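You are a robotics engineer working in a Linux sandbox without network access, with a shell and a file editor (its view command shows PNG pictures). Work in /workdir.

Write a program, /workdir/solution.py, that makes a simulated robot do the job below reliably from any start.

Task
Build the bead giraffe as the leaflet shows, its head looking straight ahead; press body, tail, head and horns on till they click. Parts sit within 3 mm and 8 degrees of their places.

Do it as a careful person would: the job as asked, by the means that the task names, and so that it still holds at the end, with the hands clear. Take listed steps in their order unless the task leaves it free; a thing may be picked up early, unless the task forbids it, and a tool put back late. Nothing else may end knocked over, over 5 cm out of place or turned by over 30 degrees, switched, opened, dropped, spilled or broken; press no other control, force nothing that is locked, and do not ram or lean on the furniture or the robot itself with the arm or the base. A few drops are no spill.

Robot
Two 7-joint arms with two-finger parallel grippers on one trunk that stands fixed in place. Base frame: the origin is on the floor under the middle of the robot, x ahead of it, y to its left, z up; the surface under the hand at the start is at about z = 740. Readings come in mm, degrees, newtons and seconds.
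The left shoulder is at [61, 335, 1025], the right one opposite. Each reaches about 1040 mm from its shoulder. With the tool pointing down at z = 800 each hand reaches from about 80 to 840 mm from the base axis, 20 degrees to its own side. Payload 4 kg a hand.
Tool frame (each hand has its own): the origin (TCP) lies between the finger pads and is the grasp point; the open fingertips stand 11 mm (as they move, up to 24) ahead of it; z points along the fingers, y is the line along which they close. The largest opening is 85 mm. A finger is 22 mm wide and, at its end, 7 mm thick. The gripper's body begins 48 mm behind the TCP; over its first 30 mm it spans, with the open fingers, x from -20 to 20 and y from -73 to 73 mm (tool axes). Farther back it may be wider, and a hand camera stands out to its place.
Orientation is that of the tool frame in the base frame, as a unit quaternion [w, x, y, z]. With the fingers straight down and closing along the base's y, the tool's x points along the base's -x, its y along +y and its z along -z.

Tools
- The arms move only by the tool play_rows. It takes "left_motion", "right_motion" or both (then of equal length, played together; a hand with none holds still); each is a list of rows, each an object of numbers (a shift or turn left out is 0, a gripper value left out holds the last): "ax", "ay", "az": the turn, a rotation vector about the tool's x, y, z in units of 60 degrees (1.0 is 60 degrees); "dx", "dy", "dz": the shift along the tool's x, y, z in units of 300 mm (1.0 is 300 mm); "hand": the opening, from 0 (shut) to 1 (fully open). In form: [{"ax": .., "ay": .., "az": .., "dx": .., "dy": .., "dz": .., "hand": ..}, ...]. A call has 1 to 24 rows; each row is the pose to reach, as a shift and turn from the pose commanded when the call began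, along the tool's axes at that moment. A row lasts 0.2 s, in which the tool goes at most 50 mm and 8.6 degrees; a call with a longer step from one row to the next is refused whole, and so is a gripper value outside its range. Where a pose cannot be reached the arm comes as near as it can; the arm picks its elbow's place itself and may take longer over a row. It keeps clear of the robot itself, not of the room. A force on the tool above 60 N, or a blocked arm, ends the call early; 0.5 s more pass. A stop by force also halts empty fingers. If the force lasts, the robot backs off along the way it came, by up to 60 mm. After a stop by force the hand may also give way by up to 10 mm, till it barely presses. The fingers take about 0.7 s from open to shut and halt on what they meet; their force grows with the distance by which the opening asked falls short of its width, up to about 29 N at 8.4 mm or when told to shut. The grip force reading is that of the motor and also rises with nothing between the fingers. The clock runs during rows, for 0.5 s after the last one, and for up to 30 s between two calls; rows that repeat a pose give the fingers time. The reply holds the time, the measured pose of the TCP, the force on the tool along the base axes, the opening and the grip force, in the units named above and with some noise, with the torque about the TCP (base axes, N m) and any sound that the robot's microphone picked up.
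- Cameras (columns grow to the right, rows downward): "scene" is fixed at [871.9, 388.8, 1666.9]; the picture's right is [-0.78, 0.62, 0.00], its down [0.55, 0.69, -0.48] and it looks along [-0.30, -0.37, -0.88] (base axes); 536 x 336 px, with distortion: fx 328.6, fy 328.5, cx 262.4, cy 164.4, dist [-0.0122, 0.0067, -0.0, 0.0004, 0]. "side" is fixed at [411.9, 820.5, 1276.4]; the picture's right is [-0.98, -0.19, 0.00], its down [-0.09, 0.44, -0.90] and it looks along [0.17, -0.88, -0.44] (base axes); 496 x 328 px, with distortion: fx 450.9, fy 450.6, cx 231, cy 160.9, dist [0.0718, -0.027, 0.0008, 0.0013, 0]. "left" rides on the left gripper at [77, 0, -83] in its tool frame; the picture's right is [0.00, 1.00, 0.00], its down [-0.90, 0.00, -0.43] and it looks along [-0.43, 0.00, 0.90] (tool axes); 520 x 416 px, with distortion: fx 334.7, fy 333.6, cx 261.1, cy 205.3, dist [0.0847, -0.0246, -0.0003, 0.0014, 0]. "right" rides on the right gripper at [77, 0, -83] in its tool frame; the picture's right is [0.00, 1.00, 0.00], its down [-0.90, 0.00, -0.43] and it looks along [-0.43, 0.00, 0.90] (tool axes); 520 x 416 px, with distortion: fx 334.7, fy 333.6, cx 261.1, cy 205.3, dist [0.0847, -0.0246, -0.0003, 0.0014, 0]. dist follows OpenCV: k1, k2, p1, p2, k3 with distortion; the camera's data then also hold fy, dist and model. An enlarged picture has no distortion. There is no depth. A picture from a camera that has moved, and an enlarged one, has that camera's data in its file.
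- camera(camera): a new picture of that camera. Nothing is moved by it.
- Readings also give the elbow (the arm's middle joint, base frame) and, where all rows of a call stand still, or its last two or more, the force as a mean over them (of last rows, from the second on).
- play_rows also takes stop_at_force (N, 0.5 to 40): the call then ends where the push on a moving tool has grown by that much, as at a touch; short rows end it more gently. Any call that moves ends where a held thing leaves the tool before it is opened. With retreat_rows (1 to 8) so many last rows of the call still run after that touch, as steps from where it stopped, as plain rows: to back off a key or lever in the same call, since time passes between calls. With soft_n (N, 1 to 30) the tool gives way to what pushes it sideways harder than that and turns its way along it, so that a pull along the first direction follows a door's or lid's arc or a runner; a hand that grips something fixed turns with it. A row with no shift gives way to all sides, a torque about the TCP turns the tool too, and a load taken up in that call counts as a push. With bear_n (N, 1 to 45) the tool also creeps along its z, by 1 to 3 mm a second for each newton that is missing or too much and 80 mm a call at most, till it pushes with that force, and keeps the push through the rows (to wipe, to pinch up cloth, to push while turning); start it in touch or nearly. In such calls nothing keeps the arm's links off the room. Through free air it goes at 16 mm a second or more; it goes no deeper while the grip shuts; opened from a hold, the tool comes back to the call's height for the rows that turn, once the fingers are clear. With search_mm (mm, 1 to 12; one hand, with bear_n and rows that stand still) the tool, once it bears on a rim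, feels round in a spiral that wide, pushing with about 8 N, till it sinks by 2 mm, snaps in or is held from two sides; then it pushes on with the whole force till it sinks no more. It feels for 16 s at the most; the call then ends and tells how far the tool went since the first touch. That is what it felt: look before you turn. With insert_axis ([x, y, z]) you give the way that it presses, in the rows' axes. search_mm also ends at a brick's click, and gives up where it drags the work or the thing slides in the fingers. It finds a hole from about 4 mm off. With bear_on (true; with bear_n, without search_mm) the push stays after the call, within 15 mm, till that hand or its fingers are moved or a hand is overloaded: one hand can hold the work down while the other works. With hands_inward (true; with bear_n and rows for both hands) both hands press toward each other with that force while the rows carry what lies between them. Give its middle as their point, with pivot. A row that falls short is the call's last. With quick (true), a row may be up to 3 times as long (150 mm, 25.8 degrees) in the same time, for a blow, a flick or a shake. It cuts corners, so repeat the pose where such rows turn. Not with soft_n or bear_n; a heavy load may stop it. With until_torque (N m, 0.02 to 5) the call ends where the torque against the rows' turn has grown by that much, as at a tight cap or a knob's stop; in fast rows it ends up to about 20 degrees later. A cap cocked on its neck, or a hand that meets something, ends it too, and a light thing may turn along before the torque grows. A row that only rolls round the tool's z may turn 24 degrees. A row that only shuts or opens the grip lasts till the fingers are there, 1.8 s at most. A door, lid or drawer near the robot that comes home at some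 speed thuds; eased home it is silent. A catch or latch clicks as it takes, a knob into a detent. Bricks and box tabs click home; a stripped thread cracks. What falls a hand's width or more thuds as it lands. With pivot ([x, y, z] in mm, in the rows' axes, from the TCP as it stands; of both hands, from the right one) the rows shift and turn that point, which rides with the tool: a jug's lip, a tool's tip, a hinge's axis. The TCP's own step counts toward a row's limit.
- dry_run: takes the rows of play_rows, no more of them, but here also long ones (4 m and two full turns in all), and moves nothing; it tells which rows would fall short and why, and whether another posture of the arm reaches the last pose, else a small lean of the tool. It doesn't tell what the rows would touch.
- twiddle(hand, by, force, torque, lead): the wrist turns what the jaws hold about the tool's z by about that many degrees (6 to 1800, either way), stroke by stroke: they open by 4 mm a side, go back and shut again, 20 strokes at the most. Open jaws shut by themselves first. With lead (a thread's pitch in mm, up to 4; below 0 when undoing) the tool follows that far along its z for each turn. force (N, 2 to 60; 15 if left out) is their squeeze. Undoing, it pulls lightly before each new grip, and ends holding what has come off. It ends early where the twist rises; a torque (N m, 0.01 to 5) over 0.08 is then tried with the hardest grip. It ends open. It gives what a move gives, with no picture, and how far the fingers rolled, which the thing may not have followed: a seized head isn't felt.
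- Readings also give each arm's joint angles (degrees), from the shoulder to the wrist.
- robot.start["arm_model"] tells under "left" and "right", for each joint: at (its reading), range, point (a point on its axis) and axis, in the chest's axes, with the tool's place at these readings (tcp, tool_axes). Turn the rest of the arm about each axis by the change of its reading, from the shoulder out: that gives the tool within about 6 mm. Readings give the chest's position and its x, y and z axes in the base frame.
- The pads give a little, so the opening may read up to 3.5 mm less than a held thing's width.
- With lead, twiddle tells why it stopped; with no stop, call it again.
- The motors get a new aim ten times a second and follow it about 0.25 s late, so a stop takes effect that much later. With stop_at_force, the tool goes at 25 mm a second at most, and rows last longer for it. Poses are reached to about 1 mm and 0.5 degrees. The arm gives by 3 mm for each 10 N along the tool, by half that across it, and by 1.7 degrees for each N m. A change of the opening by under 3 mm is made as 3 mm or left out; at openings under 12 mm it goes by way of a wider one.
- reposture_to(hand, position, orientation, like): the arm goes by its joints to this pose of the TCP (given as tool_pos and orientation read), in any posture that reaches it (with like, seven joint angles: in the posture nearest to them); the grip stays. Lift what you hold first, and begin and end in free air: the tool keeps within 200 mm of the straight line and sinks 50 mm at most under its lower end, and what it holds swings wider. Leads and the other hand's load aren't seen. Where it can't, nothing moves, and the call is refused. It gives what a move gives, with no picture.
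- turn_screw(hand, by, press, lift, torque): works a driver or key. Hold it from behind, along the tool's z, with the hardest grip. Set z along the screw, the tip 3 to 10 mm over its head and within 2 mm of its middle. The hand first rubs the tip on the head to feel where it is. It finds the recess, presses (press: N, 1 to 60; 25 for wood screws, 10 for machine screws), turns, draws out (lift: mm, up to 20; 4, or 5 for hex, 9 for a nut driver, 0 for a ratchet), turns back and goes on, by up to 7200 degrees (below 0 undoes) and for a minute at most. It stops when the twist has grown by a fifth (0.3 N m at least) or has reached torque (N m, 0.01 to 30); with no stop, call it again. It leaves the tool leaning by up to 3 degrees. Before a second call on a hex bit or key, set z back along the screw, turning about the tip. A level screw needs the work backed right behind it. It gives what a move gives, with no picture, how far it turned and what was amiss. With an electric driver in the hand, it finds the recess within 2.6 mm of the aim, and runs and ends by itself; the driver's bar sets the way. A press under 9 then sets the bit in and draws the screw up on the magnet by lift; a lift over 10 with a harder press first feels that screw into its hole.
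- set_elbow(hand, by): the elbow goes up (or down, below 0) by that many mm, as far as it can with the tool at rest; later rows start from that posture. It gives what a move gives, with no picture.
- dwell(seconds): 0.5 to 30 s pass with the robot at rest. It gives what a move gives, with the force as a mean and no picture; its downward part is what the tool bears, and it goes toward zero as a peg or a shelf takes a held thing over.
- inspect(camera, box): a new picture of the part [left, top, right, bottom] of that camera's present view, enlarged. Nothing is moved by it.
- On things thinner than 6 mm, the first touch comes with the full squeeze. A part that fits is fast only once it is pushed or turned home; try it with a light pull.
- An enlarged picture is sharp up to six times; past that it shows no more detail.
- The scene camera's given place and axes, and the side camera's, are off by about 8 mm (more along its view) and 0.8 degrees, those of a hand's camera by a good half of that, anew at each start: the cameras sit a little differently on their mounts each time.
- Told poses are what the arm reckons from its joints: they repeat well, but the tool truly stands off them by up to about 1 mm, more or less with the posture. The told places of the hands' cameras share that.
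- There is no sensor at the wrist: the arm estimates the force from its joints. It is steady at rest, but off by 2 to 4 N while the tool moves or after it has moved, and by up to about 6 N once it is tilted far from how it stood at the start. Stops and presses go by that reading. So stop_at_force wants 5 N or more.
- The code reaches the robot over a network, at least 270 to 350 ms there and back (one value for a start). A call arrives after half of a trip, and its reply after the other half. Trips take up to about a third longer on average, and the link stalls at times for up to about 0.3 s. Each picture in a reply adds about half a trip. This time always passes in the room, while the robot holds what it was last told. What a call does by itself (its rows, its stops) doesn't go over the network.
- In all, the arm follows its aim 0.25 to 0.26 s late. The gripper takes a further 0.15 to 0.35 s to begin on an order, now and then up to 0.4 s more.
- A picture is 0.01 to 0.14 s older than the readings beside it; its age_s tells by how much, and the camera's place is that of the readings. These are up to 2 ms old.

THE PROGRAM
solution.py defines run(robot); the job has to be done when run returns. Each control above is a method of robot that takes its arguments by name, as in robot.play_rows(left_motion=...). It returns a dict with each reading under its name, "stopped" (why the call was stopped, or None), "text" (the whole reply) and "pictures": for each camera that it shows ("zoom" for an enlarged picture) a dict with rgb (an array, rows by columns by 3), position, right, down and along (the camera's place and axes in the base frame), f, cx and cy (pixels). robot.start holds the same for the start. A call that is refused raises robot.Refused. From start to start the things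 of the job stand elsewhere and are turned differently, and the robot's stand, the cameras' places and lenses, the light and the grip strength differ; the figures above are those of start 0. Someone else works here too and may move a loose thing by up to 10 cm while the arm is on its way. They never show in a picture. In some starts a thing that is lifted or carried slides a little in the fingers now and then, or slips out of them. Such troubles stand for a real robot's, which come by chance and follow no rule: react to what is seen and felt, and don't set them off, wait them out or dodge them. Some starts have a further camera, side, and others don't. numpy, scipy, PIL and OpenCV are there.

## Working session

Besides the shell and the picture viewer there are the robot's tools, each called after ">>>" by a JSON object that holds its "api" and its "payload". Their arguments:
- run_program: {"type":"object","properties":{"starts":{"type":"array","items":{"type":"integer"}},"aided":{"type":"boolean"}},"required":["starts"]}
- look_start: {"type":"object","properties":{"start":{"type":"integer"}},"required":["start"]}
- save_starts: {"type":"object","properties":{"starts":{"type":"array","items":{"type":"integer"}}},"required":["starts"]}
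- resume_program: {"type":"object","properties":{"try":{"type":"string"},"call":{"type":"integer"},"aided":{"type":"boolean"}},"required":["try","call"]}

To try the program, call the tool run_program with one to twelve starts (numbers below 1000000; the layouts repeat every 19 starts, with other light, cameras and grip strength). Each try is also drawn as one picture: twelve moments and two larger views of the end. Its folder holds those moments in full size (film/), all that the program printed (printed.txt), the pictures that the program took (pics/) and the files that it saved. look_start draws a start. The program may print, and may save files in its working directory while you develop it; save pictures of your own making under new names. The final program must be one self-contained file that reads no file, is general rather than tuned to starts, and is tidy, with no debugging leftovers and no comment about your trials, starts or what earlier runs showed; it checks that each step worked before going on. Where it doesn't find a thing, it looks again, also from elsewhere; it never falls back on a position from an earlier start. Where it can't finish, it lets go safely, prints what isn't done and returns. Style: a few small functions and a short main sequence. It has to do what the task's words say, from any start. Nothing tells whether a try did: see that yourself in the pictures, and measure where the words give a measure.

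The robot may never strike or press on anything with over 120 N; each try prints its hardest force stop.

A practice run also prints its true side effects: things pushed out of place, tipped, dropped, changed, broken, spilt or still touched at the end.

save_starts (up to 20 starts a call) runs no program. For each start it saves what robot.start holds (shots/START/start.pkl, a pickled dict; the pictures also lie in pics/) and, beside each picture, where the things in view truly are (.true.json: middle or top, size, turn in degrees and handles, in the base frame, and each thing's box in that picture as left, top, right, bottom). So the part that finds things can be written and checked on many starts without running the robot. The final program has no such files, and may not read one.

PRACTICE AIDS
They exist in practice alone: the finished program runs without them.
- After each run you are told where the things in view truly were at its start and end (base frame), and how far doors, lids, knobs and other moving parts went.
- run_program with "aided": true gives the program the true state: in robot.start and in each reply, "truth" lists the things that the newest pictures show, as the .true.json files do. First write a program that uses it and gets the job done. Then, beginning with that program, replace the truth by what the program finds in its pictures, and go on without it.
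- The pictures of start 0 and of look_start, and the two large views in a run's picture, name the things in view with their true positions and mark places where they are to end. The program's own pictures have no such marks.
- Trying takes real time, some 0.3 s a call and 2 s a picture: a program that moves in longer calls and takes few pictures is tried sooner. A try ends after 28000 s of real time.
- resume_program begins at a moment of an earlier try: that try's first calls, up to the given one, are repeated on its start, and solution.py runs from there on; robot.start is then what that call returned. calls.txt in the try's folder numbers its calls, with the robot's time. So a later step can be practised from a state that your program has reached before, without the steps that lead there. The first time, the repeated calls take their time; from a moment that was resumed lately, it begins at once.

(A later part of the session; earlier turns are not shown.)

View /workdir/v/a.png

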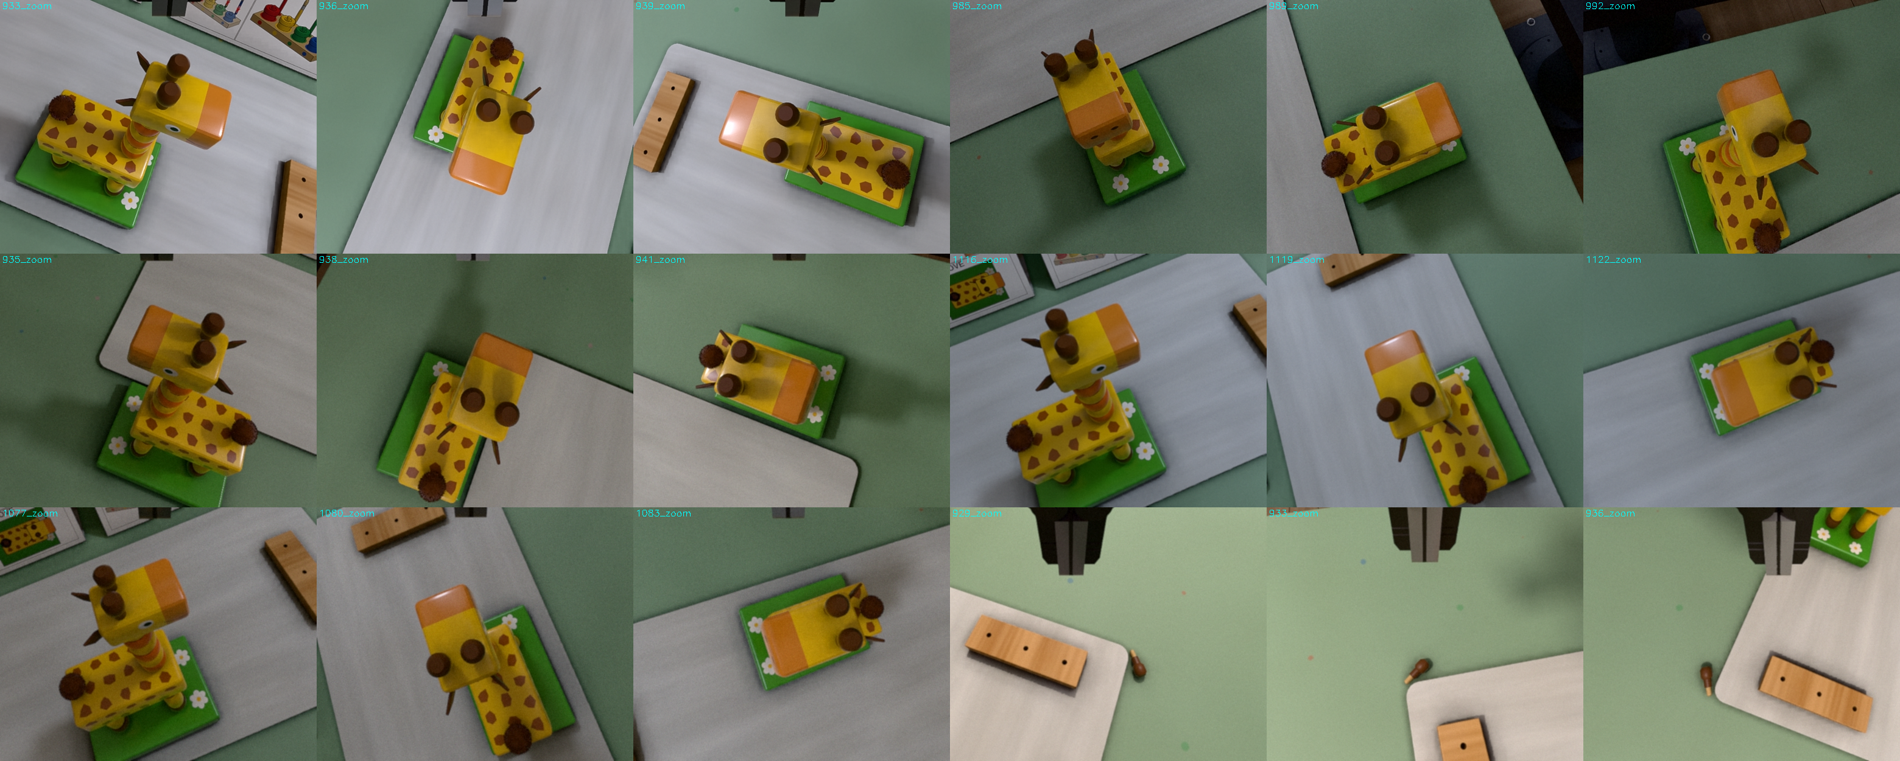

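View /workdir/runs/049_start84/film.png

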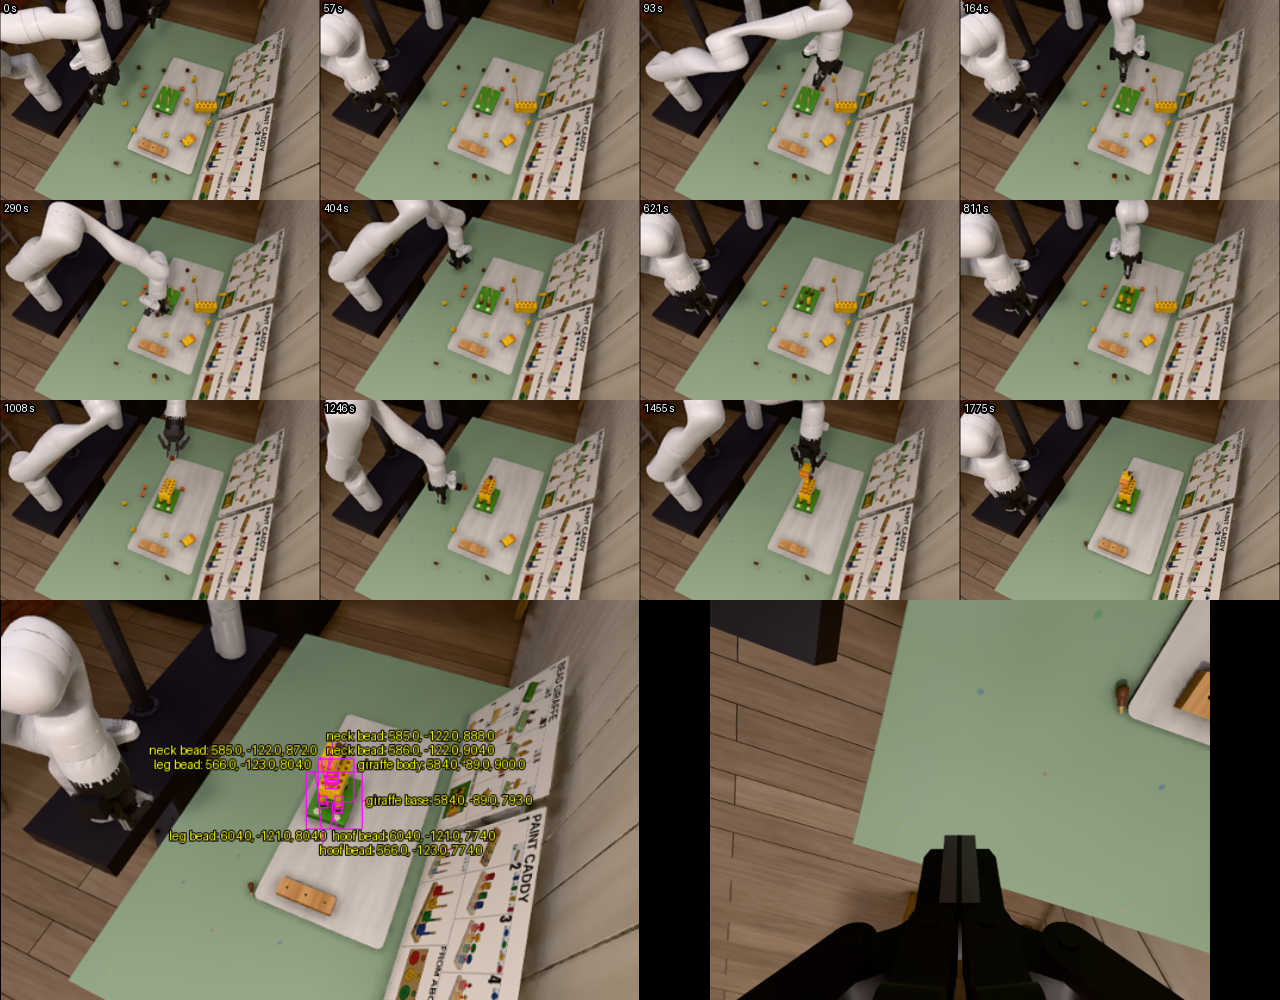

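```bash
cd /workdir; cp solution.py dev/solution_049.py; cp -r src src_049
tail -75 runs/049_start84/calls.txt | cut -c1-220; wc -l src/*
```

```text
803 1607.5 s play_rows
804 1607.8 s dry_run
805 1612.7 s play_rows
806 1617.2 s play_rows
807 1617.5 s inspect
808 1618.1 s dry_run
809 1622.0 s play_rows
810 1622.4 s inspect
811 1623.0 s dry_run
812 1627.8 s play_rows
813 1629.1 s play_rows
814 1629.5 s inspect
815 1630.0 s dry_run
816 1633.9 s play_rows
817 1634.2 s inspect
818 1637.9 s dry_run
819 1642.8 s play_rows
820 1647.3 s play_rows
821 1647.6 s inspect
822 1648.2 s dry_run
823 1652.1 s play_rows
824 1652.5 s inspect
825 1653.0 s dry_run
826 1657.9 s play_rows
827 1659.2 s play_rows
828 1659.5 s inspect
829 1660.1 s dry_run
830 1664.0 s play_rows
831 1664.3 s inspect
832 1668.8 s dry_run
833 1673.6 s play_rows
834 1678.1 s play_rows
835 1678.5 s inspect
836 1679.1 s dry_run
837 1682.9 s play_rows
838 1683.3 s inspect
839 1683.9 s dry_run
840 1688.7 s play_rows
841 1690.0 s play_rows
842 1690.3 s inspect
843 1690.9 s dry_run
844 1694.8 s play_rows
845 1695.2 s inspect
846 1699.8 s dry_run
847 1704.8 s play_rows
848 1709.2 s play_rows
849 1709.6 s inspect
850 1710.2 s dry_run
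851 1714.0 s play_rows
852 1714.4 s inspect
853 1714.9 s dry_run
854 1719.8 s play_rows
855 1721.1 s play_rows
856 1721.4 s inspect
857 1722.0 s dry_run
858 1725.9 s play_rows
859 1726.2 s inspect
860 1730.3 s dry_run
861 1735.3 s play_rows
862 1739.8 s play_rows
863 1740.1 s inspect
864 1740.7 s dry_run
865 1744.6 s play_rows
866 1744.9 s inspect
867 1745.5 s dry_run
868 1750.4 s play_rows
869 1751.6 s play_rows
870 1752.0 s inspect
871 1752.5 s dry_run
872 1756.4 s play_rows
873 1756.8 s inspect
874 1760.2 s dry_run
875 1765.1 s play_rows
876 1769.0 s play_rows
877 1775.3 s reposture_to
   98 src/10_geometry.py
  193 src/20_shapes.py
  313 src/30_arm.py
  235 src/40_vision.py
  155 src/50_search.py
  172 src/60_world.py
  206 src/70_plan.py
  288 src/80_skills.py
  152 src/90_main.py
 1812 total
```

```bash
cd /workdir; cat src/70_plan*
```

```text
# ---------------------------------------------------------------- choosing grasps

# A step puts a part's origin at a seat on the base. The part first meets its mates, the rod tips
# or the hole, when it is higher by entry. Parts that click are pressed at a point of their own.
Step = namedtuple('Step', 'kind seat mates entry press', defaults=(None,))
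HEAD_SEAT = np.subtract(NECK_ROD, NECK_SOCKET)
STEPS = [
    *(Step('hoof', (x, y, 20), [(x, y, 94)], 74) for x, y in LEG_RODS),
    *(Step('leg', (x, y, 36), [(x, y, 94)], 58) for x, y in LEG_RODS),
    Step('body', (0, 0, 81.5), [(x, y, 94) for x, y in LEG_RODS], 12.5, (-5, 0, 36)),
    Step('tail', (*TAIL_HOLE, 117.5), [(*TAIL_HOLE, 117.5)], PIN, (0, 0, 28.7)),
    *(Step(kind, (*NECK_ROD, 117.5 + 16 * i), [(*NECK_ROD, 226.5)], 109 - 16 * i)
      for i, kind in enumerate(('orange', 'yellow') * 3)),
    Step('head', (*HEAD_SEAT, 214), [(*NECK_ROD, 226.5)], 12.5, (*NECK_SOCKET, 28)),
    *(Step('horn', (*HEAD_SEAT + xy, 242), [(*HEAD_SEAT + xy, 242)], PIN, (0, 0, 22.8)) for xy in HORN_HOLES),
]
HEAD = STEPS[-3]

# Where a part can be pinched: the middle, the line of closing, the width there, and how little it is liked.
PINCHES = {
    'base': [((33, 0, 45), Y, 44, 0), ((-33, 0, 45), Y, 34, 0)],
    'block': [((x, 0, 10), Y, 40, abs(x) / 50) for x in (-44, -22, 0, 22, 44)],
    'hoof': [((0, 0, 8), Y, 21, 0), ((0, 0, 11), Y, 21, 0.4), ((0, 0, 13), Y, 21, 1), ((0, 0, 8), Z, 16, 1)],
    'leg': [((0, 0, 30), Y, 18, 0), ((0, 0, 21), Y, 18, 0.2), ((0, 0, 38), Y, 18, 0.3), ((0, 0, 22.5), Z, 45, 1)],
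    'orange': [((0, 0, 8), Y, 24, 0), ((0, 0, 11), Y, 24, 0.4), ((0, 0, 13), Y, 24, 1), ((0, 0, 8), Z, 16, 1)],
    'body': [((-15, 0, 20), Y, 54, 0), ((-28, 0, 20), Y, 54, 0.4), ((-10, 0, 18), Z, 36, 0)]
            + [((*NECK_ROD, z), X, 6, z / 35 - 1) for z in (52, 66, 85, 110)],
    'head': [((-4, 0, 15), Y, 35.4, 0), ((8, 0, 15), Y, 35.4, 0.4), ((0, 0, 14), Z, 28, 0)],
    'horn': [((0, 0, 16), Y, 12.2, 0), ((0, 0, 6.7), Z, 32, 1)],
    'tail': [((0, 0, 19.7), Y, 20, 0), ((0, 0, 9.7), Z, 38, 1)],
}
PINCHES['yellow'] = PINCHES['orange']

# How a part is set down: upright if that can be done, else on a side from which it can be raised.
STANCES = {'base': [0 * X], 'block': [0 * X], 'body': [0 * X, 90 * X, -90 * X], 'head': [0 * X, 90 * Y],
           'horn': [90 * Y], 'tail': [78 * Y], **dict.fromkeys(BEADS, [0 * X, 90 * Y])}
SPINS = np.array([pose(R=turn(heading * Z)) for heading in ROUND])
PLAY, HOVER = 7, 55

Grip = namedtuple('Grip', 'pose width')
Move = namedtuple('Move', 'cost arm part grip take put')


def grips(kind):
    """The hand's poses in a part's frame, their widths and their costs."""
    found = []
    for middle, across, width, cost in PINCHES[kind]:
        start = np.c_[np.cross(across, -Z), across, -Z] if across is not Z else np.c_[Y, Z, X]
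        spins = [0] if kind in SMALL else [0, 180]
        pitches = [0] if kind in SMALL and across is Z else range(-180, 180, 10)
        asides = (0, -6, 6, -7.5, 7.5) if kind == 'horn' else (0, -6, 6)
        for spin, pitch, aside, (depth, shallow) in itertools.product(spins, pitches, asides, ((8, 0), (4.5, 0.1), (2.8, 0.8))):
            T = pose(middle, start @ turn(spin * Z) @ turn(pitch * Y)) @ pose((aside, 0, depth - fingertip(width)))
            found.append((T, width, cost + shallow + abs(aside) / 25))
    return map(np.array, zip(*found))


def spins_of(part):
    return SPINS if part.kind in SMALL else SPINS[:1]


def likenesses(part):
    """The poses in which a part looks as it does; those of a round part begin with a level y axis."""
    if part.kind not in SMALL:
        return part.pose[None]
    spins = part.pose @ pose(R=turn(np.degrees(np.arctan2(part.pose[2, 1], part.pose[2, 0])) * Z)) @ SPINS
    flip = pose(2 * part.bulk.middle, turn(180 * X))
    return np.concatenate([spins, spins @ flip]) if part.kind in BEADS else spins


def effort(world, arm, poses, widths, back=HOVER):
    """What hand poses cost the arm; infinite where it cannot take or leave them, or the fingertips would meet the table."""
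    lean = angle(poses[..., :3, 2], -Z)
    cost = arm.strain(poses + pose(45 * Z) - pose()) + (arm.strain(poses) + arm.strain(poses @ pose(-back * Z))) / 2
    cost += np.where(lean < 100, 0.3 * (lean / 45) ** 2, np.inf)
    for tried in arm.tried:
        cost += 1.5 * (np.abs(poses - tried)[..., :3, :].reshape(*cost.shape, 12) @ np.tile((1, 1, 1, 0.02), 3) < 1.2)
    free = np.isfinite(cost)
    widths = np.broadcast_to(widths, cost.shape)[free]
    for x, y in itertools.product((-11, 11), (-1, 1)):
        corner = np.stack([np.full(len(widths), x), y * (widths / 2 + 9), fingertip(widths), np.ones(len(widths))], -1)
        corner = (poses[free] @ corner[..., None])[:, :3, 0]
        cost[free] += np.where(corner[:, 2] > floor_under(corner, world.supports[:1]) + 1.2, 0, np.inf)
    return cost


def crowding(world, poses, width, things):
    """What nearness to things costs for hands that go through rows of poses."""
    points = hand_skin(width + PLAY)
    gaps = clearance(poses, points, things + world.furniture[2:], 8).reshape(len(poses), -1).min(1)
    floors = clearance(poses[:, 0], points, world.furniture[:2], 2)
    return np.where((gaps > 1) & (floors > 1), 2 * ramp(gaps, 8, 0) ** 2, np.inf)


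def way_in(poses):
    """The poses through which a hand takes or leaves a thing on the table."""
    return np.stack([poses, poses @ pose(-25 * Z), poses @ pose(-HOVER * Z), poses + pose(30 * Z) - pose()], 1)


def way_on(world, step, poses):
    """The poses through which a hand puts a part on, given those in which the part would be home."""
    heights = (0 if step.press else step.entry - 14, step.entry, step.entry + 25)
    return np.stack([poses + pose(height * world.giraffe.pose[:3, 2]) - pose() for height in heights], 1)


def ranked(costs, poses, further, count=24):
    """The best poses with their costs, once the further cost of the most promising ones is added."""
    order = [i for i in np.argsort(costs)[:count] if np.isfinite(costs[i])]
    totals = costs[order] + further(poses[order]) if order else []
    return sorted(((total, poses[i]) for total, i in zip(totals, order) if np.isfinite(total)), key=lambda pair: pair[0])


def cheapest(world, part, placings, liking=lambda arm, poses: 0):
    """The best move that takes a part up and puts it down in one of the ways that placings ranks."""
    poses, widths, costs = grips(part.kind)
    others, alone = [thing for thing in world.things() if thing is not part], [part.at(pose())]
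    takes = likenesses(part)[:, None] @ poses
    best = Move(np.inf, *[None] * 5)
    for arm in sorted(world.arms, key=lambda arm: np.linalg.norm(arm.shoulder - part.centre)):
        efforts = effort(world, arm, takes, widths) + costs + liking(arm, poses)
        for i in np.argsort(efforts.min(0)):
            if efforts[:, i].min() >= best.cost:
                break
            grip = Grip(poses[i], widths[i])
            if clearance(grip.pose, hand_skin(grip.width + 3), alone, 2)[0] < 1:
                continue
            puts = placings(arm, grip, best.cost - efforts[:, i].min())
            found = puts and ranked(efforts[:, i], takes[:, i], lambda T: crowding(world, way_in(T), grip.width, others))
            if found and found[0][0] + puts[0][0] < best.cost:
                best = Move(found[0][0] + puts[0][0], arm, part, grip, found[0][1], puts[0][1])
    return best


def mountings(world, arm, step, part, grip, budget=np.inf):
    """The hand's poses in which a part, gripped so, would be home."""
    poses = world.giraffe.pose @ pose(step.seat) @ spins_of(part) @ grip.pose
    others = [thing for thing in world.things() if thing is not part]
    costs = effort(world, arm, poses + pose(step.entry * Z) - pose(), grip.width, 0)
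    return ranked(np.where(costs < budget, costs, np.inf), poses,
                  lambda T: crowding(world, way_on(world, step, T), grip.width, others))


def plan_mount(world, step, part):
    def poor_view(arm, poses):
        slant = angle(apply(poses, arm.mount[None, :3, 3])[:, 0], Z)
        return 3 * ramp(slant - 13 * (part.kind == 'tail'), 30, 15) + 3 * ramp(slant, 60, 90) + 6 * ramp(slant, 95, 110)

    return cheapest(world, part, lambda arm, grip, budget: mountings(world, arm, step, part, grip, budget), poor_view)


def places_for(world, part, model):
    """Spots and headings at which a part might be set down, and how little they are liked."""
    if part.kind == 'block':
        steps = [(x, y, 0) for x in range(-36, 37, 6) for y in range(-36, 37, 6) if np.hypot(x, y) < 37]
        return np.array([shifted(part.pose, step) for step in steps]), np.linalg.norm(steps, axis=1) / 200
    spots = np.stack(np.meshgrid(np.arange(380, 740, 20.0), np.arange(-400, 401, 20.0), TABLE), -1).reshape(-1, 3)
    spots[:, 2] = floor_under(spots, world.supports[:1])
    headings = SPINS[:1] if part.kind in BEADS and model.pose[2, 2] > 0.9 else SPINS
    poses = (np.array([pose(spot) for spot in spots])[:, None] @ headings).reshape(-1, 4, 4)
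    moved_by = np.linalg.norm(poses[:, :3, 3] - part.centre, axis=1)
    if part.kind == 'base':
        return poses, moved_by / 60 + angle(poses[:, :3, 0], part.pose[:3, 0]) / 45
    if part.kind in PEGS:
        moved_by += 600 * ramp(np.abs(poses[:, 1, 3]), 100, 400)  # both arms should reach it
    return poses, moved_by / 400 + ramp(poses[:, 0, 3], 560, 760) + (1 + (poses[:, :3, :3] @ model.pose[:3, 2])[:, 0]) / 4


def free_places(world, part, stance):
    """Poses in which a part can be set down on a level floor with room around it, and their costs."""
    model = resting(part, turn(stance))
    poses, costs = places_for(world, part, model)
    keep = np.argsort(costs)[:4000]
    poses, costs = poses[keep], costs[keep]
    rim = apply(poses, model.skin(25)[:, :3] * (1, 1, 0) + 6 * unit(model.skin(25)[:, :3] * (1, 1, 0)))
    level = (np.abs(floor_under(rim, world.supports[:1]) - poses[:, 2:3, 3]) < 2).all(1)
    level &= world.furniture[0].distance(rim - 70 * Z).max(1) < -40
    poses, costs = poses[level] @ shifted(model.pose, 1.5 * Z), costs[level]
    others = [thing for thing in world.things() if thing is not part] + world.furniture[2:]
    gaps = clearance(poses, part.at(pose()).skin(12 if part.kind == 'block' else 22), others, 45)
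    costs = costs + np.where(gaps > 8, 2 * ramp(gaps, 45, 5) ** 2, np.inf)
    if part.kind != 'base':
        costs += len(world.built) / 12 * ramp(np.linalg.norm(poses[:, :3, 3] - world.giraffe.centre, axis=1), 240, 120)
    keep = np.argsort(costs)[:60]
    return poses[keep], costs[keep]


def placer(world, part, stance):
    """A function that ranks the hand's poses for setting a part down in a stance."""
    others = [thing for thing in world.things() if thing is not part]
    places, costs = free_places(world, part, stance)
    goals, costs = (places[:, None] @ spins_of(part)).reshape(-1, 4, 4), np.repeat(costs, len(spins_of(part)))

    def placings(arm, grip, budget=np.inf):
        totals = costs + effort(world, arm, goals @ grip.pose, grip.width)
        return ranked(np.where(totals < budget, totals, np.inf), goals @ grip.pose,
                      lambda T: crowding(world, way_in(T), grip.width, others), 8)

    return placings


def plan_shift(world, part):
    """The best move that sets a part down at a free place, as nearly upright as can be."""
    moves = (cheapest(world, part, placer(world, part, stance)) for stance in STANCES[part.kind])
    return next((move for move in moves if move.arm), None)
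```

```bash
cd /workdir; cat src/80_skills.py src/90_main.py
```

```text
# ---------------------------------------------------------------- handling parts

ON_TABLE = (8, 8, 0.02, 0.02, 0.02, 15)
NUDGES = [(0, 0), (0, 0), (0.8, 0), (-0.8, 0), (0, 0.9), (0, -0.9),
          (0.9, 0.9), (-0.9, -0.9), (0.9, -0.9), (-0.9, 0.9), (1.7, 0), (-1.7, 0)]
SLIDES, TWISTS = (0, 2.5, -2.5, 5, -5, 7.5, -7.5), (0, 7, -7, 15, -15, 25, -25, 36, -36)


def span(thing):
    return 2 * np.linalg.norm(thing.corners() - thing.centre, axis=1).max()


def pick(world, move):
    """Checks from close by where the part is, grips it and lifts it."""
    arm, grip = world.use(move.arm), move.grip
    part, around = move.part.at(move.take @ inverse(grip.pose)), world.around(move.part)
    room = clearance(move.take, hand_skin(grip.width + PLAY), around, 9)[0]
    arm.spread(grip.width + PLAY + 2 * max(room - 4, 0))
    arm.tried.append(move.take)
    if not arm.travel(move.take @ pose(-HOVER * Z), [move.take]):
        raise Trouble(f'there is no way to the {part.kind}', look=False)
    view = arm.zoom(part.centre, span(part) + 25)
    seen = fit(part, [view], (6, 4, *FINE), ON_TABLE, others=[view.fingers, *around])
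    if match(seen, [view], around) < 0.35 or np.linalg.norm(seen.corners() - part.corners(), axis=1).max() > 7:
        raise Trouble(f'the {part.kind} is not where it was', None if part.kind == 'base' else part.centre)
    take = seen.pose @ grip.pose
    arm.glide(take @ pose(-24 * Z))
    if arm.feel(take, 8, 4) > 2.5:
        arm.glide(take @ pose(-HOVER * Z))
        raise Trouble(f'the fingers met something near the {part.kind}', part.centre)
    arm.grip(0)
    if not -5 < arm.opening - grip.width < 3:
        arm.grip(grip.width + PLAY + 4)
        arm.glide(take @ pose(-HOVER * Z))
        raise Trouble(f'the {part.kind} was missed', part.centre)
    miss = (inverse(arm.pose) @ take)[:3, 3] * (1, 0, 1)
    arm.load, arm.source, arm.width = part.at(pose(miss) @ inverse(grip.pose)), take, arm.opening
    world.remove(move.part)
    arm.glide(shifted(take, 25 * Z), 10)


def let_go(arm):
    arm.load = None
    arm.grip(arm.opening + PLAY + 3)


def set_down(world, arm, puts, height=25):
    """Lowers the held part until it stands, at the first of these poses that the hand can reach, and leaves it there."""
    for put in puts:
        if arm.travel(shifted(put, height * Z), [put, put @ pose(-HOVER * Z)]):
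            break
        arm.tried.append(put)
    else:
        raise Trouble(f'there is no way to set the {arm.load.kind} down', look=False)
    if arm.feel(shifted(put, 12 * Z), 9, 4) < 3:
        arm.feel(shifted(put, -2.5 * Z), 6, 1.5)
    part = arm.held(arm.pose)
    arm.glide(arm.pose)
    let_go(arm)
    world.add(part)
    arm.glide(arm.aim @ pose(-HOVER * Z), 15)


def put_back(world, arm):
    """Sets the held part down where it came from, or else wherever it can be; it may hang lower than it did."""
    part, grip = arm.held(arm.source), Grip(inverse(arm.load.pose), arm.opening)
    elsewhere = (put for stance in STANCES[part.kind] for _, put in placer(world, part, stance)(arm, grip))
    set_down(world, arm, itertools.chain([arm.source], elsewhere), 25 + span(part) / 2)


def shift(world, move):
    pick(world, move)
    set_down(world, move.arm, [move.put])


def seating(world, arm, step, near):
    """The hand's pose near a given one in which the held part would be home."""
    goal = world.giraffe.pose @ pose(step.seat)
    if arm.load.kind in SMALL:
        held = (near @ arm.load.pose)[:3, :3]
        goal[:3, :3] = turn(swing(held[:, 2], goal[:3, 2])) @ held
    return goal @ inverse(arm.load.pose)


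def raised(world, T, height):
    return shifted(T, height * world.giraffe.pose[:3, 2])


def lookouts(world, arm, step, home):
    """Poses above the seat, beginning with those from which the camera sees the part's mates past part and fingers."""
    mates = apply(world.giraffe.pose, step.mates)
    points = np.concatenate([mates + 6 * axis for axis in (X, Y, -X, -Y, 0 * Z)])
    away = unit((mates.mean(0) - point(home, arm.mount[:3, 3])) * (1, 1, 0))
    poses = [shifted(raised(world, home, step.entry + up), back * away)
             for up, back in sorted(itertools.product((22, 32, 45), (0, 12, 25, 40, 60, 80)), key=sum)]
    return sorted(poses, key=lambda T: -in_sight(points, point(T, arm.mount[:3, 3]), [arm.held(T), arm.fingers(T)]).sum())


def showcases(world, arm, step, home):
    """Poses near the seat, beginning with those in which the camera sees nothing but the table behind the held part."""
    def clutter(T):
        eye, points = point(T, arm.mount[:3, 3]), apply(T, rim)
        return 1 - in_sight(eye + 8 * (points - eye), eye, things).mean() + np.linalg.norm(T[:3, 3] - home[:3, 3]) / 2000

    rim = arm.load.skin(12)[:, :3]
    rim, things = rim + 6 * unit(rim - arm.load.centre), world.things()
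    offsets = [(0, 0, 35), (0, 0, 80)] + [turn(heading * Z) @ (far, 0, 50) for far in (50, 90) for heading in ROUND[::3]]
    return sorted((shifted(raised(world, home, step.entry), offset) for offset in offsets), key=clutter)


def sight_load(world, arm, step):
    """Measures how the part lies in the fingers, most closely where it meets its mates; its height is found by touch."""
    def fitted(part, reaches, slide=0, twist=0, focus=None):
        part = part.at(moved(part.pose, np.r_[slide, 0, 0, 0, twist, 0], part.centre, axes))
        part = fit(part, [view], reaches, (1, 1, 0.02, 0.7, 2, 0.7), axes, [view.fingers, world.giraffe], focus)
        part.score = match(part, [view]) - abs(slide) / 200 - abs(twist) / 500
        return part

    held = arm.held(arm.pose)
    view = arm.zoom(held.centre, span(held) + 22)
    axes = np.c_[np.cross(arm.pose[:3, 1], Z), arm.pose[:3, 1], Z]
    still = fitted(held, (4, *FINE))
    slid = max((fitted(held, FINE[:3], slide, twist) for slide in SLIDES for twist in TWISTS), key=lambda part: part.score)
    mouths = np.subtract(step.mates, step.seat) - step.entry * Z
    seen = fitted(slid if slid.score > still.score + 0.1 else still, FINE, focus=mouths)
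    if seen.score > DOUBTFUL:
        arm.load = seen.at(inverse(arm.pose) @ seen.pose)
    if seen.score <= DOUBTFUL or angle(seen.pose[:3, 2], held.pose[:3, 2]) > 13:
        raise Trouble(f'the {held.kind} has slid in the fingers', arm.source[:3, 3])


def sight_giraffe(world, arm, focus):
    """Measures where the giraffe is, most closely near some of its points."""
    places = apply(world.giraffe.pose, focus)
    wide = arm.zoom(places.mean(0) - 25 * Z, 170)
    hiding = [wide.fingers] + ([arm.held(arm.pose)] if arm.load else [])
    giraffe = fit(world.giraffe, [wide], COARSE + FINE[:3], (8, 8, 0.02, 0.02, 0.02, 2),
                  others=hiding + world.around(world.giraffe))
    if match(giraffe, [wide], hiding) < DOUBTFUL:
        raise Trouble('the giraffe is not where it was')
    near = arm.zoom(apply(giraffe.pose, focus).mean(0), 50 + np.ptp(places, axis=0).max())
    world.giraffe = fit(giraffe, [near], FINE, (2, 2, 0.02, 0.02, 0.02, 0.5), others=hiding, focus=focus)


def approach(world, arm, step):
    """Carries the held part low toward the giraffe and up to its place; returns the hand's pose in which it would be home."""
    way = (world.giraffe.centre - arm.aim[:3, 3]) * (1, 1, 0)
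    if np.linalg.norm(way) > 240:
        arm.visit([shifted(arm.aim, way - 190 * unit(way) + up * Z) for up in (0, 30, 60)])
    for _, home in mountings(world, arm, step, arm.load, Grip(inverse(arm.load.pose), arm.opening + 2))[:4]:
        if arm.travel(raised(world, home, step.entry + 35), [raised(world, home, step.entry - 9)]):
            return home
        arm.tried.append(raised(world, home, step.entry))
    raise Trouble(f'there is no way to bring the {step.kind} to its place', look=False)


def line_up(world, arm, step, home):
    """Looks at the held part and at its mates; returns the hand's pose in which the part would be home."""
    arm.visit(showcases(world, arm, step, home))
    sight_load(world, arm, step)
    arm.visit(lookouts(world, arm, step, seating(world, arm, step, home)), 5)
    sight_giraffe(world, arm, step.mates)
    return seating(world, arm, step, home)


def engage(world, arm, step):
    """Lowers the held part onto its rods or into its hole; returns the hand's pose for the part being home."""
    home, depth = approach(world, arm, step), 8 if step.press else 11
    for along, across in NUDGES:
        home = line_up(world, arm, step, home)
        aim = shifted(home, along * unit(np.cross(home[:3, 1], Z)) + across * home[:3, 1])
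        rim = raised(world, aim, step.entry)[2, 3]
        arm.glide(raised(world, aim, step.entry + 20), 15)
        arm.glide(raised(world, aim, step.entry + 7), 8)
        arm.feel(raised(world, aim, step.entry - depth), 6, 1)
        early = arm.pose[2, 3] - rim
        if step is HEAD and early < 1:  # its socket is snug from the mouth on
            arm.push(8, rim - 5)
        if rim - arm.pose[2, 3] > (2.5 if step is HEAD else depth - 3):
            return aim
        arm.load = arm.load.at(shifted(arm.load.pose, -0.9 * (early + 0.3) * aim[2, :3]))
        arm.glide(raised(world, aim, step.entry + 20), 10)
    raise Trouble(f'the {step.kind} would not go on', arm.source[:3, 3])


def lowest_release(world, arm, step, home):
    """How far above its seat a bead has to be let go for the hand to stay clear."""
    heights = np.arange(step.entry - 11, 0.5, -2.0)
    poses = [raised(world, home, height) for height in heights]
    gaps = clearance(poses, hand_skin(arm.opening + PLAY + 3), world.obstacles(), 5)
    return heights[max(np.minimum.accumulate(gaps > 3).sum() - 1, 0)]


def slide_on(world, arm, step):
    """Puts the held part on as far as it goes easily."""
    home = engage(world, arm, step)
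    if step is HEAD:
        arm.push(20, home[2, 3] - 1)
    elif step.press:
        arm.feel(home, 10, 2)
    else:
        arm.feel(raised(world, home, lowest_release(world, arm, step, home)), 12, 5)
    arm.glide(arm.pose)


def mount(world, step, move):
    """Fetches a part, puts it on and lets go of it, also if it slips once it is on."""
    arm, world.clicked = move.arm, False
    pick(world, move)
    try:
        slide_on(world, arm, step)
    except Trouble:
        if clearance(arm.pose, arm.load.skin(4), [world.giraffe])[0] > 4:
            raise
    rise = max(step.entry + 25 + seating(world, arm, step, arm.pose)[2, 3] - arm.pose[2, 3], 0)
    let_go(arm)
    world.record(world.built + [step])
    arm.glide(raised(world, arm.aim, rise), 15)


def pressings(world, arm, top):
    """The hand's poses in which the shut fingertips touch a place from above, the best first."""
    leans = [0 * X] + [turn(heading * Z) @ (lean * X) for heading in ROUND[::3] for lean in (8, 16)]
    poses = np.array([pose(top, hand_frame(spin, lean)) @ pose(-fingertip(0) * Z) for spin in ROUND for lean in leans])

    def nearness(poses):
        gaps = clearance(poses + pose(6 * Z) - pose(), hand_skin(0, pads=False), world.obstacles(), 20)
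        return np.where(gaps > 6, 6 * ramp(gaps, 20, 0) ** 2, np.inf)

    return ranked(effort(world, arm, poses, 0, 0) + angle(poses[:, :3, 2], -Z) / 10, poses, nearness, len(poses))


def press(world, arm, step):
    """Presses a part home with the shut fingertips."""
    top = point(world.giraffe.pose, np.add(step.seat, step.press))
    arm.spread(0)
    for _, touch in pressings(world, arm, top)[:8]:
        arm.tried.append(touch)
        if arm.travel(shifted(touch, 30 * Z), [touch]):
            break
    else:
        raise Trouble(f'there is no way to press the {step.kind}', look=False)
    sight_giraffe(world, arm, [np.add(step.seat, step.press)])
    touch = shifted(touch, point(world.giraffe.pose, np.add(step.seat, step.press)) - top)
    arm.glide(shifted(touch, 13 * Z), 8)
    arm.feel(shifted(touch, -4 * Z), 6, 1)
    arm.push(48, touch[2, 3] - 3)
    arm.glide(shifted(touch, 30 * Z), 10)


def viewpoints(arm, part, rest):
    """Poses from which the hand's camera sees a part past the rest of the giraffe, the best first."""
    def cost(T):
        eye = point(T, arm.mount[:3, 3])
        return arm.strain(T) + abs(angle(eye - part.centre, Z) - 40) / 100 - in_sight(part.skin()[:, :3], eye, [rest]).mean()

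    frames = [arm.leaning(spin, lean, part.centre) for spin in range(0, 360, 45) for lean in (0, 20, 40)]
    return sorted((arm.viewpoint(R, part.centre, 230, 12) for R in frames), key=cost)


def in_place(world, arm, step):
    """Whether the camera finds a step's part at its seat, from where it is or from elsewhere."""
    rest = world.model([other for other in world.built if other is not step])
    part = Thing(step.kind, rest.pose @ pose(step.seat))

    def seen():
        view = arm.zoom(part.centre, span(part) + 30)
        found = fit(part, [view], (5, 4, *FINE), (1.5, 1.5, 0.5, 0.3, 0.3, 1), others=[view.fingers, rest])
        return match(found, [view], [rest]) > 0.3

    places = iter(viewpoints(arm, part, rest))
    return seen() or any(arm.visit(places) and seen() for _ in range(3))


def check_head(world):
    """Measures from three sides whether the head looks straight ahead."""
    body, seat = world.model(STEPS[:STEPS.index(HEAD)]), pose(HEAD.seat)
    head = Thing('head', body.pose @ seat)
    views = world.orbit(world.busy, head.centre - 60 * Z, 200, 290, [(20, 14, 0), (110, 14, 0), (200, 14, 0)])
    body = fit(body, views, COARSE + FINE, ON_TABLE, others=[head])
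    head = fit(head.at(body.pose @ seat), views, COARSE + FINE, (2, 2, 1, 0.1, 0.1, 15), others=[body])
    aside = turn_of((inverse(body.pose) @ head.pose)[:3, :3])[2]
    if len(views) < 2 or match(head, views) < DOUBTFUL:
        raise Trouble('the head was not seen well')
    if abs(aside) > 8:
        raise Trouble(f'the head looks {abs(aside):.0f} degrees aside', look=False)


# ---------------------------------------------------------------- the job

def upright(part):
    return abs(part.pose[2, 2]) > 0.9999 if part.kind in BEADS else part.pose[2, 2] > 0.9999


def make_way(world, parts):
    """Shifts one of the parts, or else something that hems the first of them in."""
    move = next(filter(None, (plan_shift(world, part) for part in parts)), None)
    if not move or move.cost > 3:
        near = [thing for thing in world.around(parts[0])
                if thing.kind not in world.fixed and parts[0].distance(thing.skin()[:, :3]).min() < 35]
        moves = [move] + [plan_shift(world, thing) for thing in near]
        move = min(filter(None, moves), key=lambda move: move.cost, default=None)
    if not move:
        raise Trouble(f'no grasp was found for the {parts[0].kind}', parts[0].centre)
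    shift(world, move)


def next_move(world, step):
    """The move that mounts a part for this step; parts are stood up or freed first where need be."""
    for attempt in range(5):
        parts = [thing for thing in world.loose if thing.kind == step.kind]
        if not parts:
            raise Trouble(f'no {step.kind} is in sight')
        parts.sort(key=lambda part: (not upright(part), np.linalg.norm(part.centre - world.giraffe.centre)))
        for part in parts:
            if part.kind in PEGS or upright(part):
                move = plan_mount(world, step, part)
                if move.cost < 4 + 3 * attempt:
                    return move
        make_way(world, parts)
    raise Trouble(f'no good grasp was found for the {step.kind}', parts[0].centre)


def firm(world):
    """Whether the base lies flat and is borne wherever parts are pressed on."""
    points = apply(world.giraffe.pose, list(itertools.product((-48, 44), (-15, 15), (0,))))
    return upright(world.giraffe) and np.abs(floor_under(points, world.supports[:1]) - points[:, 2]).max() < 2


def prepare(world):
    """Finds everything, and makes the base stand firm."""
    if not world.calibrated:
        world.look_over()
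    for _ in range(3):
        if firm(world):
            return
        make_way(world, [world.giraffe])
        world.look_at_giraffe()
    raise Trouble('the base does not stand firm')


def steps(world):
    """The leaflet's steps, with the horns in the order that leaves the easier way to the second one."""
    def hindrance(order):
        trial = copy.copy(world)
        trial.record(world.built + order[:1])
        return min((plan_mount(trial, order[1], horn).cost for horn in horns), default=0)

    yield from STEPS[:-2]
    horns = [thing for thing in world.loose if thing.kind == 'horn']
    horns += [horn.at(place) for horn in horns for place in free_places(world, horn, *STANCES['horn'])[0][:1]]
    yield from min(STEPS[-2:], STEPS[:-3:-1], key=hindrance)


def build(world, step):
    """Puts a step's part on, presses it home if it has to click, and checks that it sits."""
    if step not in world.built and world.missing()[step.kind] and in_place(world, world.busy, step):
        world.record(world.built + [step])  # it has dropped into place
    if step not in world.built:
        mount(world, step, next_move(world, step))
    if step.press and not world.clicked:
        press(world, world.busy, step)
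    if not in_place(world, world.busy, step):
        world.record(world.built[:-1])
        world.look_again()
        if not world.missing()[step.kind]:
            raise Trouble(f'the {step.kind} came off again', look=False)
        world.record(world.built + [step])
        raise Trouble(f'the {step.kind} was not seen to sit', look=False)
    if step.press and not world.clicked:
        raise Trouble(f'the {step.kind} did not click', look=False)


def empty_hands(world):
    """Puts back what a hand still holds."""
    for arm in world.arms:
        if arm.load:
            arm.width = 0
            arm.grip(0)
            if arm.opening > 2:
                arm.park(afresh=True)
                put_back(world, arm)
        arm.load = None


def recover(world, trouble):
    empty_hands(world)
    if not trouble.look:
        world.busy.park(afresh=True)
    if trouble.look and world.calibrated:
        if trouble.place is not None and world.giraffe:
            world.look_closer(trouble.place, 260)
        if trouble.place is None or world.missing() or not world.giraffe:
            world.look_again()


def persist(world, task, *arguments):
    """Tries a task a few times, looking again after each setback; returns the last one if none of the tries worked."""
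    trouble = None
    for _ in range(6):
        try:
            if trouble:
                recover(world, trouble)
            task(world, *arguments)
        except Trouble as setback:
            trouble = setback
        else:
            for arm in world.arms:
                arm.tried.clear()
            return None
    return trouble


def withdraw(world):
    empty_hands(world)
    for arm in sorted(world.arms, key=lambda arm: arm is not world.busy):
        arm.park()


def assemble(world):
    """Builds the giraffe as far as it can; yields what is amiss."""
    trouble = persist(world, prepare)
    if not trouble:
        for step in steps(world):
            trouble = persist(world, build, step)
            if step not in world.built:
                break
            if trouble:
                yield trouble
        else:
            yield persist(world, check_head)
            return
    yield trouble
    yield 'not put on: ' + ', '.join(step.kind for step in STEPS if step not in world.built)


def run(robot):
    world = World(robot)
    faults = [*assemble(world), persist(world, withdraw)]
    print('; '.join(f'Not done: {fault}' for fault in faults if fault) or 'The giraffe is built.')
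```

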